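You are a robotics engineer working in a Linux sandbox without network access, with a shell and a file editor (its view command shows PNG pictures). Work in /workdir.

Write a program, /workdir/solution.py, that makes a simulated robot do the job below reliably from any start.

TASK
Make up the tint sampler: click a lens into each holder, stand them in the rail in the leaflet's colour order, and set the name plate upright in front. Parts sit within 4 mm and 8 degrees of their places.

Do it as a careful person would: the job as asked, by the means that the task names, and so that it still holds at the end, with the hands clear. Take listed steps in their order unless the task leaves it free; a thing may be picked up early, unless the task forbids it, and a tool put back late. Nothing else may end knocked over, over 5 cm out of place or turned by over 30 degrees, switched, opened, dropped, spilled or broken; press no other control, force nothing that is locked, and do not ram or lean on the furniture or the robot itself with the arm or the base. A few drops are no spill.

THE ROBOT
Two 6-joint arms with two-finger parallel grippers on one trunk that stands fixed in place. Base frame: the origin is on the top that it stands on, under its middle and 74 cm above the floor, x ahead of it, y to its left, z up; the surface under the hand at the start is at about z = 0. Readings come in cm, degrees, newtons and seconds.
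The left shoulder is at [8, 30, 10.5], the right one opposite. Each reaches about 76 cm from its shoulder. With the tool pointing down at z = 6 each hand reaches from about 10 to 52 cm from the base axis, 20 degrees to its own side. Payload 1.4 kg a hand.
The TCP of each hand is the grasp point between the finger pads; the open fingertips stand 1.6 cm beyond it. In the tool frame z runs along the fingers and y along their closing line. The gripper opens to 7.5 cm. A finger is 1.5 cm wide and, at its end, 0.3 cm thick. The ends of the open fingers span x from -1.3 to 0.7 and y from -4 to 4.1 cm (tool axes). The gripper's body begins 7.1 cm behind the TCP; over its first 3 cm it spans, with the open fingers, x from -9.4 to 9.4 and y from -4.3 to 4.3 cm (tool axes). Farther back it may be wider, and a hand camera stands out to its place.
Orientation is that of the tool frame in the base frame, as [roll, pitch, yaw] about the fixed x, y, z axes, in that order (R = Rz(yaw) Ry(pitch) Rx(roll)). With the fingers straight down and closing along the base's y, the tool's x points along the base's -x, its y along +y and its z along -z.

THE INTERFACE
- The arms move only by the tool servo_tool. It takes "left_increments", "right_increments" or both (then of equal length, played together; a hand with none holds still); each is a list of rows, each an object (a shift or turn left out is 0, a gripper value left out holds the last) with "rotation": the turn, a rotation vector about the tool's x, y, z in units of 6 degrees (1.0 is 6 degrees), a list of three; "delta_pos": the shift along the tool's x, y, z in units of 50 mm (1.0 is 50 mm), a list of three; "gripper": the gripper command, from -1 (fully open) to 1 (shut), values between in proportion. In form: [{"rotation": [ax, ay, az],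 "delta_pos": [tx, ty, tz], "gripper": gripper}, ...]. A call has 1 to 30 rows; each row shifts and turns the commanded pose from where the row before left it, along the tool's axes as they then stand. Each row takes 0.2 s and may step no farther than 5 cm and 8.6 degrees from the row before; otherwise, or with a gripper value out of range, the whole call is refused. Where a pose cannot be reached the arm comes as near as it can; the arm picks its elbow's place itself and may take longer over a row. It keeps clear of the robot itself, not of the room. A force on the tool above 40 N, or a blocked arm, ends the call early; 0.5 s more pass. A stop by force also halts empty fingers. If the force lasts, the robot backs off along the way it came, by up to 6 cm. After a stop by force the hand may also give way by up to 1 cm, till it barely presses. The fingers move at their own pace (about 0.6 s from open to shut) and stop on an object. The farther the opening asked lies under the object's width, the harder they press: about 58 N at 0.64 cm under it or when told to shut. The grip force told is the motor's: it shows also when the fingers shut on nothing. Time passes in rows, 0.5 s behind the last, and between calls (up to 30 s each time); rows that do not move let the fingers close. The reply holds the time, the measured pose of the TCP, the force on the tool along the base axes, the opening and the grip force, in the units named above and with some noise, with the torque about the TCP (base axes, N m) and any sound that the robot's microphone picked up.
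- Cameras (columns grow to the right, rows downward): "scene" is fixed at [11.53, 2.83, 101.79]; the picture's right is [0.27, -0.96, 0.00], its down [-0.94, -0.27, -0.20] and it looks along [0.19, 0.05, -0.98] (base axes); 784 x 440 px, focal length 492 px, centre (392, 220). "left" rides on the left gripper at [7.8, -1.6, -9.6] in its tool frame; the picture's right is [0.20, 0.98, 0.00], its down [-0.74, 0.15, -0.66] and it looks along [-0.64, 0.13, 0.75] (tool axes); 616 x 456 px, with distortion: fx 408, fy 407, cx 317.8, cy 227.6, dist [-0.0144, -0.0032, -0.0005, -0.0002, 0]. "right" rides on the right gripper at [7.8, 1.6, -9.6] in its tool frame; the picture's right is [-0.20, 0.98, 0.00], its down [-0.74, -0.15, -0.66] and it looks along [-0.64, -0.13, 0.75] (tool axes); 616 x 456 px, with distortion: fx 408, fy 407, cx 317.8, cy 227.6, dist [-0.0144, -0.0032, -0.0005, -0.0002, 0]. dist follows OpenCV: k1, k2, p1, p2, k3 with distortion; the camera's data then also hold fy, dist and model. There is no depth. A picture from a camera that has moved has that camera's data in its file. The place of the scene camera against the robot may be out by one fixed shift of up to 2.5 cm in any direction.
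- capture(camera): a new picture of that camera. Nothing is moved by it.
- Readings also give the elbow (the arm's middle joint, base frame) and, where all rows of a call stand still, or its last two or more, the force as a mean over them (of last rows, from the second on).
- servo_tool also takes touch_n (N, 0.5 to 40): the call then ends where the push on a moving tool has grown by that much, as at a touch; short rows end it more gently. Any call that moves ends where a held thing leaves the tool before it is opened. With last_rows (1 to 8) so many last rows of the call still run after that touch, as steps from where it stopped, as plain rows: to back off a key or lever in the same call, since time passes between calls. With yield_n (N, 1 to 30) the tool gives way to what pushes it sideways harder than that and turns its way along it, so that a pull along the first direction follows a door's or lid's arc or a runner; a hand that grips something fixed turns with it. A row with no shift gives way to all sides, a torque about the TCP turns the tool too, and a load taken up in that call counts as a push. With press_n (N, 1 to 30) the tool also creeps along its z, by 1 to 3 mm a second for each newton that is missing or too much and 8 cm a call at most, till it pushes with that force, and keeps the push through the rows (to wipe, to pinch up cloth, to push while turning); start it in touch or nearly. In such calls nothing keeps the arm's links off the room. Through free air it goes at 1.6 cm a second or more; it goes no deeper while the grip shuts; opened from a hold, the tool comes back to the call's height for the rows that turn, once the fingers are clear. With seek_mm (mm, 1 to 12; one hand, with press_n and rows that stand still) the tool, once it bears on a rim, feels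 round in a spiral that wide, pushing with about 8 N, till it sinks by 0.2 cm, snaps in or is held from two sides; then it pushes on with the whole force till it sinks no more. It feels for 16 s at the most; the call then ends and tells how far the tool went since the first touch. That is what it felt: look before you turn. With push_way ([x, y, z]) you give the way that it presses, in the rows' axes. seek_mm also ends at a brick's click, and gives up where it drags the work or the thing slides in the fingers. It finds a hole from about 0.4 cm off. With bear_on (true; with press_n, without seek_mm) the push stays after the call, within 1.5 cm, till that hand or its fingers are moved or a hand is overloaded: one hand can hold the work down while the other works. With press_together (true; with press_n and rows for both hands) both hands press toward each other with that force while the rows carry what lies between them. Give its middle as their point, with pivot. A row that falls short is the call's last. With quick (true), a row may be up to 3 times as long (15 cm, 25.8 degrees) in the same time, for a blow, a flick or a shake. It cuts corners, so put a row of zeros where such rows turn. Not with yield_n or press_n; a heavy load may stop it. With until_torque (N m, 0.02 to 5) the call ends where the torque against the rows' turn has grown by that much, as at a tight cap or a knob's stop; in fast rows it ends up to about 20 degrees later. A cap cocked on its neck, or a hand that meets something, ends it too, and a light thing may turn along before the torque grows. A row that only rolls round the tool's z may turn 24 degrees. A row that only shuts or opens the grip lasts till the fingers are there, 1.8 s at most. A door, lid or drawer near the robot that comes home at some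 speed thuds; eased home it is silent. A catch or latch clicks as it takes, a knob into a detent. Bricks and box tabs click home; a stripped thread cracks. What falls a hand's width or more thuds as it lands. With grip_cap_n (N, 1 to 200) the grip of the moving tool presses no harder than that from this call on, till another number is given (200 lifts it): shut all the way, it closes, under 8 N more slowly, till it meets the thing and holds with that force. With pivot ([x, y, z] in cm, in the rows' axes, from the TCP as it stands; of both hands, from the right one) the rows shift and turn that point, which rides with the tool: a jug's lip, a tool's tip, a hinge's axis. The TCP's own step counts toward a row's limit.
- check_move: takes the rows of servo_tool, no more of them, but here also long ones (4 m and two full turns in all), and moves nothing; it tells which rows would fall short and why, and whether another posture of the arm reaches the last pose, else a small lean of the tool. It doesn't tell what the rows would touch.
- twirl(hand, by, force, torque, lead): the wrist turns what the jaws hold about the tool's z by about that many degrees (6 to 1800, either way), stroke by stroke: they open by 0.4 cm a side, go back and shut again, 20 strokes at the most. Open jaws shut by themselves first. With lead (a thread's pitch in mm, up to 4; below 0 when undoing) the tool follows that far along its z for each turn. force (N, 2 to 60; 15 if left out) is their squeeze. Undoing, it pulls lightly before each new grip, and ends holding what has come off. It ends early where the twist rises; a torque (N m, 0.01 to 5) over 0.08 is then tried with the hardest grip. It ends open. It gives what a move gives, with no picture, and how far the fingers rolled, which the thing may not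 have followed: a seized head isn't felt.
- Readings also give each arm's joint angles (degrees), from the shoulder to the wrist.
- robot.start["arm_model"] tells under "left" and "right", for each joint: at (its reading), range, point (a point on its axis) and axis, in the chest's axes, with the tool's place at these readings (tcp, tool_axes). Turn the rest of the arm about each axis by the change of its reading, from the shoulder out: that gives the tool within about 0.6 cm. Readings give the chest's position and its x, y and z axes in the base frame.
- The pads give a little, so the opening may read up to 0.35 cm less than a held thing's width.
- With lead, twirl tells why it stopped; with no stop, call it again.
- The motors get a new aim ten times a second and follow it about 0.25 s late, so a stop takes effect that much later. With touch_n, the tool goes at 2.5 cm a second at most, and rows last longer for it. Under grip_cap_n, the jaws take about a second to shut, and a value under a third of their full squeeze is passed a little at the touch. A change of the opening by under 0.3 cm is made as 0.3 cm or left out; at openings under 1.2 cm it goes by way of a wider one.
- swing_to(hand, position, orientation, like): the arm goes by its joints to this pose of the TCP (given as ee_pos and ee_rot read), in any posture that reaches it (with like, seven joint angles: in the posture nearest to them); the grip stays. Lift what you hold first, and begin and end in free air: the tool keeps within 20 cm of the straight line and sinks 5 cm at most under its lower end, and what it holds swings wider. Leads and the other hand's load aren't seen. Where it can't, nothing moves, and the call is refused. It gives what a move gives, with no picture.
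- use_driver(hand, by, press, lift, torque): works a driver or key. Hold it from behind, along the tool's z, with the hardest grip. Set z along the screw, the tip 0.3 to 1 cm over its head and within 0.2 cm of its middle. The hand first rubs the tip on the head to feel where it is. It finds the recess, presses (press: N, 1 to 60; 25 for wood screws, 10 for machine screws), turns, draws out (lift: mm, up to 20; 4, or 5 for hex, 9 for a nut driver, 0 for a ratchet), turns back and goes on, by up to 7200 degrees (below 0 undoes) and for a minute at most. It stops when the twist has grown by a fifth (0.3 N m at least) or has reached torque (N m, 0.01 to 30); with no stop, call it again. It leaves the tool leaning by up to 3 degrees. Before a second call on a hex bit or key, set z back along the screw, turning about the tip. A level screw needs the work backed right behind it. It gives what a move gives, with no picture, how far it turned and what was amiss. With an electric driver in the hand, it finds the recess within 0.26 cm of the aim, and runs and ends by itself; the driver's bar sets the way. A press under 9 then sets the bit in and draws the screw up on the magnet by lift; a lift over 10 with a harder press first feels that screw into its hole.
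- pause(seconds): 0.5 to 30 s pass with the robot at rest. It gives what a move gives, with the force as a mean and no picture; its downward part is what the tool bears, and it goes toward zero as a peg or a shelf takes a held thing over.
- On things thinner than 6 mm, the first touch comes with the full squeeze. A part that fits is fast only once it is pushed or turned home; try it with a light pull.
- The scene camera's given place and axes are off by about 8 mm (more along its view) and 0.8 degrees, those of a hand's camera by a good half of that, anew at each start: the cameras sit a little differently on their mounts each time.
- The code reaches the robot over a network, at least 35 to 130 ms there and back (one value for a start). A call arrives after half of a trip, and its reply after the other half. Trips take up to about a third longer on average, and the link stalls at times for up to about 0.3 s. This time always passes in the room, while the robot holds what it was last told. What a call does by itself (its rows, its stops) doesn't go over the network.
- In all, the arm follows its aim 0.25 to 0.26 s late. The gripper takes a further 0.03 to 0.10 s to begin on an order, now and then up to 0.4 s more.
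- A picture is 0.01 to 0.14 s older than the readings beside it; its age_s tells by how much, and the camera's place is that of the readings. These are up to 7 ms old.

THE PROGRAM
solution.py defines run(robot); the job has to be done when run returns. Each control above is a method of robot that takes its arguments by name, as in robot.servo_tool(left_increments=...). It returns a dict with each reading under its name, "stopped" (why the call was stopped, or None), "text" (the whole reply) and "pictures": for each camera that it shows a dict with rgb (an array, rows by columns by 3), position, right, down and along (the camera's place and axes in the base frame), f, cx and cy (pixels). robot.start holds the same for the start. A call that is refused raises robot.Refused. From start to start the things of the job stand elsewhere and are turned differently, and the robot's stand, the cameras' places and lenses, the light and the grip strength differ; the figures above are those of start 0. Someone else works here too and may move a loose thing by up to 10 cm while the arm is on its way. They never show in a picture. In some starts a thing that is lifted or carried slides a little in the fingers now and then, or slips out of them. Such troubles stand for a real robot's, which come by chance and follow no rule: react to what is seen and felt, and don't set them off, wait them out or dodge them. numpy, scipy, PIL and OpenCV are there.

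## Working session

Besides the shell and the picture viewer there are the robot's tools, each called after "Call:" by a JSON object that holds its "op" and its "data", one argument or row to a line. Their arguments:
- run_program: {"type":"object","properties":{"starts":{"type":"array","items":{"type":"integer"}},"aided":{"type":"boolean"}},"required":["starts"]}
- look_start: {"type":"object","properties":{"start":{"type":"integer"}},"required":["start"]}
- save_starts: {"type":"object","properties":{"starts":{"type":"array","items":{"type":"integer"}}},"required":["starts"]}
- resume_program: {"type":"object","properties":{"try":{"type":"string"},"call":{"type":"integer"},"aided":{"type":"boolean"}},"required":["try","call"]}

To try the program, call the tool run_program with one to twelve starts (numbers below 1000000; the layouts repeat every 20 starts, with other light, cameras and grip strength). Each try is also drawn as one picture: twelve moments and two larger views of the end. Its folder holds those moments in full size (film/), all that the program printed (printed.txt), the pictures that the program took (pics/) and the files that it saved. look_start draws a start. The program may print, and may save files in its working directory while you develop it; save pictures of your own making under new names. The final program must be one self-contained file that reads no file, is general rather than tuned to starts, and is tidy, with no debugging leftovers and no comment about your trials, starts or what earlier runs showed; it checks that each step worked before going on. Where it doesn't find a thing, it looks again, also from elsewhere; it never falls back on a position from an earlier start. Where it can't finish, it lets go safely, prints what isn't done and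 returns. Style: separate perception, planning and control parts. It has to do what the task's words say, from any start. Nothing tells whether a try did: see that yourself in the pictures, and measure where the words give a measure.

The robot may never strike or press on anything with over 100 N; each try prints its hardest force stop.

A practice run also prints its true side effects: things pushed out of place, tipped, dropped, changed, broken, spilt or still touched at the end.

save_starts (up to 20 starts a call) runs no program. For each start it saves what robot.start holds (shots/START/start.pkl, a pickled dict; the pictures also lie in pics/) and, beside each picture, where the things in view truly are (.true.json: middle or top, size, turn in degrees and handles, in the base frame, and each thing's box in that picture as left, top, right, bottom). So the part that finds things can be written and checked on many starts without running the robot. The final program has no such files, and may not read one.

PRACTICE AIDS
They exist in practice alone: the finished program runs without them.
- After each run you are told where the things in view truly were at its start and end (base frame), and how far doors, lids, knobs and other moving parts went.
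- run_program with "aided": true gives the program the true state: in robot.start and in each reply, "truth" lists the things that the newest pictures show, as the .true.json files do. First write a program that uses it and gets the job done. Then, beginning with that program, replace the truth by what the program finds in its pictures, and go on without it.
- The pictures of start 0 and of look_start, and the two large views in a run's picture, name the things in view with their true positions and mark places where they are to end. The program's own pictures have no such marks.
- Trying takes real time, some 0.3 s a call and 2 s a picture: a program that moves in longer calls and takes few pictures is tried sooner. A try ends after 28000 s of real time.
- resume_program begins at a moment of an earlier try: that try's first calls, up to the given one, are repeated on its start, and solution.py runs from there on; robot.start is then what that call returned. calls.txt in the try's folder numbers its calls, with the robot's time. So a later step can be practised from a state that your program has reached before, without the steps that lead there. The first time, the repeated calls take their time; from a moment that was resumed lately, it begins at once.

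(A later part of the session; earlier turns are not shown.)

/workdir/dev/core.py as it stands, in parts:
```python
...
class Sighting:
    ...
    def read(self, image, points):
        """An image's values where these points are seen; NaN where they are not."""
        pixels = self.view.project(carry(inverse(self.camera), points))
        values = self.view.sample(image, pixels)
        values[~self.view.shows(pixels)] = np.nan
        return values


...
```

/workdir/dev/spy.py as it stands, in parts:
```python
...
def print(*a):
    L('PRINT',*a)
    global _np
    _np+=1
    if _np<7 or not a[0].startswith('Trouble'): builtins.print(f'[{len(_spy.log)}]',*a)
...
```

```bash
cd /workdir/dev && cat p7_control.py p5_leaflet.py spy.py drop.py
```

```text
# ======================================================================================
# Control: moving an arm
# ======================================================================================

WIDEST_GAP = 7.5
PAD_GIVE = 0.05
ROWS_A_CALL = 30
FINE = (0.05, 0.05, 0.05, 0.7, 0.7, 0.7)
FAIR = (0.12, 0.12, 0.12, 1.2, 1.2, 1.2)
ROUGH = (0.3, 0.3, 0.3, 2.5, 2.5, 2.5)
GRIPPING = (0.1, 0.1, 0.06, 1.0, 1.0, 1.2)
HELD_OFF = 0.5
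JOINT_STIFFNESS = np.array([1.4, 1.4, 1.4, 0.175, 0.175, 0.175])  # N m a degree


class Trouble(Exception):
    """A step could not be done."""


def read_pose(reply, side):
    return pose(Rotation.from_euler('xyz', reply[side + '_ee_rot'], degrees=True).as_matrix(), reply[side + '_ee_pos'])


def rows_between(first, second, longest=4.8, widest=8.2):
    """Rows of the servo tool that lead from one commanded pose to another."""
    step = step_between(first, second)
    count = int(max(1, np.ceil(np.linalg.norm(step[:3]) / longest), np.ceil(np.linalg.norm(step[3:]) / widest)))
    return [{'delta_pos': (turn(step[3:] * i / count).T @ step[:3] / count / 5).tolist(),
             'rotation': (step[3:] / count / 6).tolist()} for i in range(count)]


class Friction:
    """How far each joint trails its command, and what kick frees it for a small step."""

    WIDTH = np.array([0.38, 0.5, 0.24, 0.5, 0.65, 0.56])
    WIDTH_BY_LOAD = np.array([0.0, 0.09, 0.16, 0.36, 0.0, 0.0])  # degrees a N m
    LATE_ROWS = np.array([0.0, 0.0, 0.0, 1.2, 1.2, 1.2])
    SCATTER = 0.1
    KICK_YIELD = np.array([0.3, 0.35, 0.55, 0.4, 0.3, 0.35])
    LARGEST_KICK = 0.5

    def __init__(self, chain):
        self.chain = chain
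        self.values = np.c_[np.zeros(6), self.WIDTH]
        self.covariance = np.tile(np.diag([0.2, 0.12]) ** 2, (6, 1, 1))
        self.breakaway = np.tile([0.2, 0.6, 0.4, 0.3, 0.55, 0.3], (2, 1)).T

    def lead(self, joints, way):
        widths = self.values[:, 1] + self.WIDTH_BY_LOAD * np.abs(self.chain.weight_torques(joints))
        return self.values[:, 0] + widths * way

    def kick(self, joints, change):
        """The lead that, kept up for one row, moves each joint by this much."""
        way = np.sign(change)
        return self.lead(joints, way) + way * self.breakaway[range(6), (way > 0).astype(int)] + change / self.KICK_YIELD

    def doubt(self, degrees):
        self.covariance += np.diag([degrees, degrees / 2]) ** 2

    def learn_lead(self, joints, way, aim):
        self.doubt(0.05)
        surprise = np.clip(aim - joints - self.lead(joints, way), -0.6, 0.6)
        for j in np.flatnonzero(way):
            slope = np.array([1.0, way[j]])
            spread = self.covariance[j] @ slope
            gain = spread / (slope @ spread + 0.18 ** 2)
            self.values[j] += gain * surprise[j]
            self.covariance[j] -= np.outer(gain, spread)

    def learn_kick(self, asked, moved):
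        for j in np.flatnonzero(asked):
            way = np.sign(asked[j])
            lacking = np.clip(way * (asked[j] - moved[j]) / self.KICK_YIELD[j], -0.6, 0.6)
            self.breakaway[j, int(way > 0)] += 0.45 * lacking
        self.breakaway = np.clip(self.breakaway, -0.3, 1.5)


class Arm:
    """One arm.  Its targets are true poses of the tool."""

    def __init__(self, robot, side):
        self.robot, self.side = robot, side
        self.outward = 1 if side == 'left' else -1
        self.chain = Chain(robot.start, side)
        self.command = read_pose(robot.start, side)
        self.true = TrueArm(self.chain, inverse(self.command) @ stated_camera_pose(robot.start['pictures'][side]))
        self.friction = Friction(self.chain)
        self.aim = self.chain.home
        self.load = None
        self.parked = True
        self.astray = False
        self.heard = ''
        self.note(robot.start)

    def note(self, reply):
        coarse = np.array(reply[self.side + '_joint angles'])[self.chain.moving]
        fine = solve_joints(self.chain.tool_and_slopes, read_pose(reply, self.side), coarse)
        self.true.follow(coarse if fine is None else fine)
        self.gap = reply[self.side + '_finger_gap']
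        self.force = np.array(reply.get(self.side + '_mean force', reply[self.side + '_force']))
        self.heard += str(reply.get('heard', ''))

    def tool(self):
        return self.true.tool()

    def send(self, aims, rest=0, gap=None):
        """Command joint angles, a row each, then rest for some rows."""
        rows = []
        for aim in aims:
            command = self.chain.forward(aim)[0]
            room = shoulder_room(self, command)
            command = shifted(command, unit(room) * max(0.0, LEAST_SHOULDER_ROOM - np.linalg.norm(room)))
            rows += rows_between(self.command, command)
            self.command, self.aim = command, aim
        rows += [{} for _ in range(rest)]
        if gap is not None:
            rows[0]['gripper'] = float(np.clip(1 - 2 * gap / WIDEST_GAP, -1, 1))
        for first in range(0, len(rows), ROWS_A_CALL):
            try:
                reply = self.robot.servo_tool(**{self.side + '_increments': rows[first:first + ROWS_A_CALL]})
            except self.robot.Refused as refusal:
                raise Trouble(f'a move of the {self.side} arm was refused: {refusal}') from refusal
            self.note(reply)
            if reply['stopped'] or 'out of reach' in reply['text']:
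                self.start_afresh(reply)
                raise Trouble(f"the {self.side} arm stopped: {reply['stopped'] or 'it fell short'}")

    def start_afresh(self, reply):
        """Make the measured pose the commanded one.  A stop does that by itself, falling short does not."""
        self.aim, self.command = self.true.joints, read_pose(reply, self.side)
        self.friction.doubt(0.7)
        if not reply['stopped']:
            position, orientation, joints = (reply[f'{self.side}_{name}'] for name in ('ee_pos', 'ee_rot', 'joint angles'))
            with contextlib.suppress(self.robot.Refused):
                self.note(self.robot.swing_to(hand=self.side, position=position, orientation=orientation, like=joints))

    def relax(self):
        """Give the command under which friction holds each joint best where it is."""
        self.send([self.true.joints + self.friction.lead(self.true.joints, 0)])

    def set_gap(self, gap):
        self.relax()
        self.send([], 3, gap)

    def follow(self, route, rest=2, gap=None, free=True):
        """Go through joint angles, a row each, leading every joint by its friction and its lateness."""
        route = [self.true.joints] + list(route)
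        ways = np.clip(np.diff(route, axis=0) / 0.03, -1, 1)
        aims = np.array([self.true.motor_angles(joints) + self.friction.lead(joints, way)
                         for joints, way in zip(route, np.r_[ways[:1], ways])])
        rows = np.arange(len(aims))
        aims = np.array([np.interp(rows + late, rows, aim) for aim, late in zip(aims.T, Friction.LATE_ROWS)]).T
        self.send(aims, rest, gap)
        if free and rest:
            moving = np.abs(route[-1] - route[max(0, len(route) - 5)]) > 0.8
            self.friction.learn_lead(self.true.joints, np.trunc(ways[-1]) * moving, self.aim)

    def joints_for(self, tool, guess):
        joints = solve_joints(self.true.tool_and_slopes, tool, guess)
        if joints is None or self.chain.margin(joints) < 1.0:
            raise Trouble(f'the {self.side} arm cannot reach {tool[:3, 3].round(1)}')
        return joints

    def slide(self, target, pace=0.5, gap=None, free=True):
        """Go straight to the target, by so many cm a row."""
        start, route = self.tool(), [self.true.joints]
        step = step_between(start, target)
        count = int(max(1, np.ceil(np.linalg.norm(step[:3]) / pace), np.ceil(np.linalg.norm(step[3:]) / pace / 2.5)))
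        for i in range(count):
            route.append(self.joints_for(nudged(start, step * (i + 1) / count), route[-1]))
        self.follow(route[1:], 2, gap, free)

    def settle(self, target, tolerance=FINE, tries=12):
        """Nudge single joints till the tool is within the tolerance, given along and about its axes.

        If it does not get there it may be touching something, so what was learned about friction is dropped.
        """
        tolerance, distances, friction = np.array(tolerance), [], copy.deepcopy(self.friction)
        for _ in range(tries):
            tool, slopes = self.true.tool_and_slopes(self.true.joints)
            error = step_between(tool, target) / tolerance
            if np.abs(error).max() <= 1:
                return
            distances.append(np.linalg.norm((target - tool)[:3, 3]))
            if len(distances) > 3 and min(distances[-4:]) > HELD_OFF:
                self.friction = friction
                self.friction.doubt(0.7)
                raise Trouble(f'something holds the {self.side} arm off its place')
            before = self.true.joints
            change = self.true.motor_angles(before + best_nudge(slopes / tolerance[:, None], error)) - before
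            kicked = np.abs(change) < Friction.LARGEST_KICK
            way = np.sign(change) * ~kicked
            last = before + change * ~kicked + self.friction.lead(before, way)
            self.send([np.where(kicked, before + self.friction.kick(before, change), last), last], int(way.any()))
            self.friction.learn_lead(self.true.joints, way, self.aim)
            self.friction.learn_kick(change * kicked, self.true.joints - before)
        self.friction = friction

    def press(self, target, point, force):
        """Aim at the target, and beyond it by what makes this point of the tool push with the force.

        Returns where the point has got to, with the arm's bending allowed for.
        """
        joints = self.joints_for(target, self.true.joints)
        tool, axes, points = self.chain.forward(joints)
        own_force = tool[:3, :3] @ target[:3, :3].T @ force
        torques = (axes * np.cross(carry(tool, point) - points, own_force)).sum(1) / 100
        yields = torques / JOINT_STIFFNESS
        aim = joints + yields + self.friction.lead(joints, np.clip(yields / 0.5, -1, 1))
        self.send([(self.aim + aim) / 2, aim], 2)
        return carry(self.true.tool_and_slopes(self.true.joints - TrueArm.GIVE * torques)[0], point)

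    def picture(self):
        return self.robot.capture(camera=self.side)['pictures'][self.side]

    def view(self):
        view = View(self.picture())
        block_fingers(view, self.true.mount, self.gap)
        return view

    def find_own_camera(self):
        """Measure the camera's place on the hand by the fingers.  False if they do not show clearly."""
        pictures = []
        for gap, squeeze in ((WIDEST_GAP, 0.0), (0.0, PAD_GIVE)):
            self.set_gap(gap)
            pictures.append((self.picture(), self.gap - squeeze))
        mount, support = fit_mount(pictures, self.true.mount)
        if support > 0.75:
            self.true.mount = mount
        return support > 0.75


def best_nudge(slopes, error):
    """The turn of some joints that should leave the least error, given that each one slips a little."""
    best = (np.inf, None)
    for chosen in itertools.product((False, True), repeat=6):
        if any(chosen):
            used = slopes[:, chosen]
            change = np.zeros(6)
            change[list(chosen)] = np.linalg.lstsq(used, error, rcond=None)[0]
            cost = np.sum((error - slopes @ change) ** 2) + Friction.SCATTER ** 2 * np.sum(used ** 2)
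            best = min(best, (cost, change), key=lambda option: option[0])
    return best[1]


# ======================================================================================
# Perception: reading the leaflet
# ======================================================================================

PAGE_CELL = 0.12
PAGE_FOOT = np.array([19.0, 0.0, 0.0])
PAGE_UP = unit([0.35, 0.0, 1.0])

# Where a drawn holder that stands in the rail has bare paper and where ink: down and right of the
# middle of its lens, in units of the holders' spacing.
PAPER_PROBES = np.array([(-0.72, 0.0), (-0.6, -0.5), (-0.5, 0.5), (0.5, -0.56), (0.62, 0.44)])
INK_PROBES = np.array([(0.0, 0.0), (-0.25, 0.0), (0.25, 0.0), (0.0, -0.25), (0.0, 0.25), (1.2, -0.1)])


def moved_copies(chart, offsets):
    """For each offset, the chart's values that far down and right of every cell."""
    rim = np.abs(offsets).max()
    padded = np.pad(chart, rim, constant_values=np.nan)
    return np.array([padded[i:i + chart.shape[0], j:j + chart.shape[1]] for i, j in offsets + rim])


def drawn_row(paleness):
    """The cells of the lenses, from left to right, in the drawing of the finished rail, and their spacing."""
    best = (0.15, None, None)
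    for spacing in np.geomspace(1.25, 2.7, 20) / PAGE_CELL:
        paper, ink = (moved_copies(paleness, np.round(spacing * probes).astype(int))
                      for probes in (PAPER_PROBES, INK_PROBES))
        likeness = np.nan_to_num(np.sort(paper, axis=0)[1] - ink.max(0)) * np.isfinite(paper).all(0)
        nearby = cv2.dilate(likeness, np.ones((3, 3)))
        for slope in np.arange(-0.1, 0.31, 0.04):
            offsets = np.round(np.outer(np.arange(SLOTS) - SLOTS // 2, (slope, 1)) * spacing).astype(int)
            row = moved_copies(nearby, offsets)
            merit = np.nan_to_num(np.minimum(2 * row.min(0), row.mean(0)))
            middle = np.unravel_index(merit.argmax(), merit.shape)
            best = max(best, (merit[middle], offsets + middle, spacing), key=lambda option: option[0])
    return best[1:]


def leaflet_tints(sighting):
    """The tints of the finished sampler in the leaflet, from left to right; None if the picture does not show them."""
    down, right = np.meshgrid(np.arange(-22.0, 4.0, PAGE_CELL), np.arange(-28.0, 28.0, PAGE_CELL), indexing='ij')
    page = np.log(sighting.read(sighting.view.smooth, PAGE_FOOT - down[..., None] * PAGE_UP - right[..., None] * Y) + 5)
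    cells, spacing = drawn_row(cv2.GaussianBlur(page.min(2), (3, 3), 0))
    if cells is None:
        return None
    paper = np.nanmedian([page[i - int(0.85 * spacing), j] for i, j in cells], axis=0)
    return np.array([paper - np.nanmedian(page[i - 2:i + 3, j - 2:j + 3], axis=(0, 1)) for i, j in cells])


def slots_by_colour(tints, printed):
    """The slot that each tint has among the printed ones, or None if that is in doubt."""
    unlike = tint_distance(np.array(tints)[:, None], printed[None])
    lenses, slots = linear_sum_assignment(unlike)
    matched = unlike[:, slots]
    swaps = matched + matched.T - matched.diagonal()[:, None] - matched.diagonal()[None]
    return slots if swaps[~np.eye(len(slots), dtype=bool)].min() > 0.2 and matched.diagonal().max() < 0.58 else None


import pickle,builtins,time
np.set_printoptions(precision=2,suppress=True,linewidth=200)
_np=0; _f=None; _job=None; _spy=None; _rec=[]
def L(*a):
    global _f
    _f=_f or open("log.txt","w"); builtins.print(f'[{len(_spy.log) if _spy else 0}]',*a,file=_f,flush=True)
def print(*a):
    L('PRINT',*a)
    global _np
    _np+=1
    if _np<7 or not a[0].startswith('Trouble'): builtins.print(f'[{len(_spy.log)}]',*a)
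class Spy:
    def __init__(s,r): s.r=r; s.start=r.start; s.log=[]; s.Refused=r.Refused
    def __getattr__(s,n):
        f=getattr(s.r,n)
        def g(**k):
            o=f(**k); p=dict(o)
            if n=='capture': p['pictures']={c:{a:b for a,b in d.items() if a!='rgb'} for c,d in o['pictures'].items()}
            s.log.append((n,k,p))
            if o.get('stopped') or o.get('heard'): L('REPLY',o.get('stopped'),o.get('heard'))
            return o
        return g
def _d(x):
    if isinstance(x,Thing): return f'{x.name}{x.slot if not getattr(x,"lens",None) else x.lens.slot}@{x.frame[:3,3]}/{yaw_of(x.frame):.0f}'
    if isinstance(x,Arm): return x.side
    if isinstance(x,Move) and x.arm: return f'move({x.arm.side} {x.cost:.1f} pitch {"-" if x.grip is None else round(np.degrees(np.arcsin(-x.grip[2,0])))})'
    if isinstance(x,np.ndarray) and x.shape==(4,4): return f'{x[:3,3]}/{yaw_of(x):.0f}'
    return '' if callable(x) else str(x)
def _wrap(cls,name,after=None,before=True):
    f=getattr(cls,name)
    def g(s,*a,**k):
        if before: L(name.upper(),*map(_d,a))
        r=f(s,*a,**k)
        if after:
            try: after(s,r,*a,**k)
            except Exception as e: L('SPYERR',name,repr(e))
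        return r
    setattr(cls,name,g)
_wrap(Job,'carry_out'); _wrap(Job,'inspect',lambda s,r,*a:a or [L(' final',_d(t),t.placed and step_between(s.bench.goal_of(t),t.frame),t.lost) for t in s.bench.things]+[L(' stand',_d(s.bench.stand.frame))],False)
_wrap(Hands,'push',lambda s,r,a,g:L(' short',round(r,2)),False)
for _n in ('push_home','pick_up','set_down','lay_in','click','sweep_in','insert','recover','park'): _wrap(Hands,_n)
_wrap(Bench,'search_slot',lambda s,r,g,t:L('  slot search',_d(t),t.lost,step_between(s.goal_of(t),t.frame),round(t.support,2),t.seen),False)
_wrap(Job,'find_again'); _wrap(Bench,'admit'); _wrap(Job,'read_leaflet',lambda s,r,_:L('slots',[_d(l) for l in s.bench.all(Lens)]))
_wrap(Bench,'recognise',lambda s,r,t:L(' recognise',_d(t),round(t.support,2),t.tints,r) if r or not s.missing(type(t)) else 0,False)
_wrap(Bench,'first_look',lambda s,r,a:L('first',a.side,r),False)
_wrap(Arm,'find_own_camera',lambda s,r:L('mount',s.side,r),False)
_settle=Arm.settle
def _settle2(s,t,tol=FINE,*a):
    n=len(_spy.log); e=step_between(s.tool(),t); _settle(s,t,tol,*a)
    if len(_spy.log)>n: L(' settled',tol[0],'from',e[:3],'in',len(_spy.log)-n,'to',round(np.abs(step_between(s.tool(),t)/tol).max(),1))
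Arm.settle=_settle2
_slide=Arm.slide
def _slide2(s,t,*a,**k):
    _slide(s,t,*a,**k); H=_job.hands; b=H.bench
    if b.held is not None and b.goal_of(b.held) is not None and np.linalg.norm(H.foot_in_slot(s))<4.5: L('  foot',H.foot_in_slot(s),'err',step_between(t,s.tool()),'F',s.force)
Arm.slide=_slide2
_init=Job.__init__
def _init2(s,r):
    global _job
    _init(s,r); _job=s
Job.__init__=_init2
_wrap(Arm,'press',lambda s,r,t,p,f:L(' press',round(np.linalg.norm(f)),'force',s.force,'off',carry(s.tool(),p)-carry(t,p),s.heard[-10:] if np.linalg.norm(f)>10 else ''),False)
_wrap(Hands,'let_go',lambda s,r,a:L(' let go',_d(r),'' if s.bench.goal_of(r) is None else step_between(s.bench.goal_of(r),r.frame)),False)
_wrap(Hands,'confirm',lambda s,r,a,t:L('  confirmed',_d(t),round(t.support,2),t.seen,step_between(s.bench.goal_of(t),t.frame) if t.placed else '',tint_of(r,t) if getattr(t,'lens',None) and t.frame[2,3]<2 else ''),False)
_look=Bench.look
def _look2(s,arm):
    T=arm.tool(); ld=arm.load and arm.load.frame; st=[(t.name,t.frame,t.lost,t is s.held) for t in s.things]; cov=arm.true.camera_covariance()
    r=_look(s,arm)
    L('  look',arm.side,'FAILED' if r is None else step_between(T,arm.tool()),*(['load',step_between(ld,arm.load.frame),round(arm.load.support,2),round(arm.gap,2)] if arm.load else []),'stand',s.stand.frame[:2,3],round(yaw_of(s.stand.frame),2),round(s.stand.support,2),s.stand.seen,*['LOST '+_d(t) for t in s.things if t.lost])
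    for t in s.things:
        if r is not None and t.placed and t.seen>=15: L('     placed',_d(t),step_between(s.goal_of(t),t.frame),round(t.support,2),t.seen)
    _rec.append(dict(stand=s.stand.frame,ok=r is not None,call=len(_spy.log),side=arm.side,before=T,tool=arm.tool(),cov=cov,mount=arm.true.mount,gap=arm.gap,load0=ld,load=arm.load and arm.load.frame,held=s.held and s.held.name,things0=st,things=[(t.name,t.frame,t.lost,t is s.held,getattr(t,'lens',None) is not None,t.support,t.seen) for t in s.things],props=[(p.shape.solids[0].corners,p.frame) for p in s.props]))
    return r
Bench.look=_look2
_run=run
def run(robot):
    global _spy
    _spy=Spy(robot); t0=time.process_time()
    try: _run(_spy)
    finally:
        L('cpu',round(time.process_time()-t0)); pickle.dump((robot.start,_spy.log),open('log.pkl','wb')); pickle.dump(_rec,open('looks.pkl','wb'))


# practice only: let things fall on the way, to try the recovery
_DROP={'holder':(0.6,6,20),'lens':(0.25,3,16)}
_rng=None; _dropped=set()
def _carry_over(s,arm,goal):
    global _rng
    _rng=_rng or np.random.default_rng(int(abs(_spy.start['left_ee_pos'][2])*1000))
    t=s.bench.held; route=route_to(arm,hover_over(goal)@inverse(arm.load.frame),s.bench.obstacles(),arm.gap)
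    if t.name in _DROP and id(t) not in _dropped:
        _dropped.add(id(t)); p,a,b=_DROP[t.name]
        if _rng.random()<p:
            P=np.array([arm.tool()[:3,3]]+[arm.true.tool_and_slopes(j)[0][:3,3] for j in route]); D=3+np.cumsum(np.linalg.norm(np.diff(P,axis=0),axis=1))
            k=int(min(len(route),np.searchsorted(D,_rng.uniform(a,b))+1))
            arm.follow(route[:k]); L('DROP',_d(t),'at',_d(arm.tool()@arm.load.frame),'path',round(D[k-1]))
            arm.send([],3,HOLDS[type(t)].open_gap); arm.send([],3,0.0)
            raise Trouble('dropped on purpose')
    s.travel(arm,hover_over(goal)@inverse(arm.load.frame))
Hands.carry_over=_carry_over
```

```bash
cd /workdir/dev && ./mk.sh spy.py && grep -c "_DROP" ../solution.py; python3 -c "import ast;ast.parse(open('/workdir/solution.py').read());print('ok')"; cp core.py /workdir/dev/core026.py; cat ins.py li.py lg.sh pl.sh | head -80
```

```text
3
ok
import sys,glob,re,numpy as np
np.set_printoptions(precision=2,suppress=True,linewidth=200)
ok=[]
for d in sorted(glob.glob('../runs/'+sys.argv[1]+'*')):
    T=open(d+'/log.txt').read().split('INSERT')[1:]
    for t in T:
        t=re.split(r'PICK_UP|RECOVER|INSPECT',t)[0]; head=t.split('\n')[0]
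        plate=head.endswith('90')
        f=[np.array(x.split(),float) for x in re.findall(r'foot \[(.*?)\]',t)]; sh=re.findall(r'short (\S+)',t); bad='Trouble' in t
        call=re.findall(r'\[(\d+)\]',t)
        if plate: 
            if len(sys.argv)>2: print(d[-3:],call[0],'plate',sh,bad)
        elif bad: print(d[-3:],call[0],head[:6],head.split()[-2] if 0 else re.findall(r'[-\d.]+',head)[1],*f[-4:],sh,t.split('Trouble:')[1][:30].strip())
        elif len(f)>=3: ok.append(np.r_[f[-3],f[-2],f[-1],float(sh[0])])
print(len(ok)); print(np.percentile(ok,[0,10,50,90,100],axis=0))
import pickle,sys,glob,re,numpy as np,core as S
np.set_printoptions(precision=2,suppress=True,linewidth=200)
A=[];P=[]
for d in sorted(glob.glob('../runs/'+sys.argv[1]+'*')):
    s,log=pickle.load(open(d+'/log.pkl','rb')); R=pickle.load(open(d+'/looks.pkl','rb'))
    for a,b in zip(R,R[1:]):
        if a['held']=='lens' and b['held'] is None and (a['tool']@a['load'])[2,3]<3:
            ta,tb=log[a['call']-1][2].get('truth'),log[b['call']-1][2].get('truth')
            if not ta: continue
            L=[t for t in ta if t['name'].endswith('lens') and 2<t['centre'][2]<2.8 and t['centre'][0]<32.5]
            if not L: continue
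            l=L[0]; l2=[t for t in tb if t['name']==l['name']]
            if not l2: continue
            l2=l2[0]; f=a['tool']@a['load']; tips=S.carry(a['tool'],S.hand_points(a['gap']))[:,2].min()
            call=a['call']; s_=a['side']; mv=np.array(log[call+1][2][s_+'_ee_pos'])-log[call][2][s_+'_ee_pos']
            row=np.r_[f[2,3]-l['centre'][2],tips-1.7,np.array(l2['centre'][:2])-l['centre'][:2],l['tilt'],l2['tilt'],np.linalg.norm(mv)]
            A.append(row)
            if l2['tilt']>2 or row[-1]>0.08: print(d[-3:],call,l['name'],row,l2['centre'])
    P+=[len(re.findall(' press ',t.split('confirmed')[2] if t.count('confirmed')>2 else '')) for t in open(d+'/log.txt').read().split('CLICK')[1:]]
print(len(A)); print(np.percentile(A,[0,10,50,90,100],axis=0)); print(np.bincount(P))
#!/bin/bash
# lg.sh run from to : part of the log
d=$(ls -d ../runs/*$1 | tail -1); awk -F'[][]' -v a=$2 -v b=$3 '$2>=a && $2<=b' $d/log.txt | grep -v "${4:-  placed holder}" | sed 's/  */ /g; s/\[ /[/g; s/ \]/]/g' | cut -c1-${W:-170}
#!/bin/bash
# pl.sh run n : the plate's part of the log
d=$(ls -d ../runs/*$1 | tail -1); sed -n '/PICK_UP name/,$p' $d/log.txt | grep -v "placed\|final\|RECOVER\|settled\|slot search.*True\|LOST" | sed 's/  */ /g; s/\[ /[/g; s/ \]/]/g; s/name plateNone/P/; s/ stand \[.*//; s/look \(left\|right\) \[[^]]*\]/look/; s/ F \[.*//' | grep -v 'look$' | cut -c1-${W:-130} | head -${2:-20}
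```

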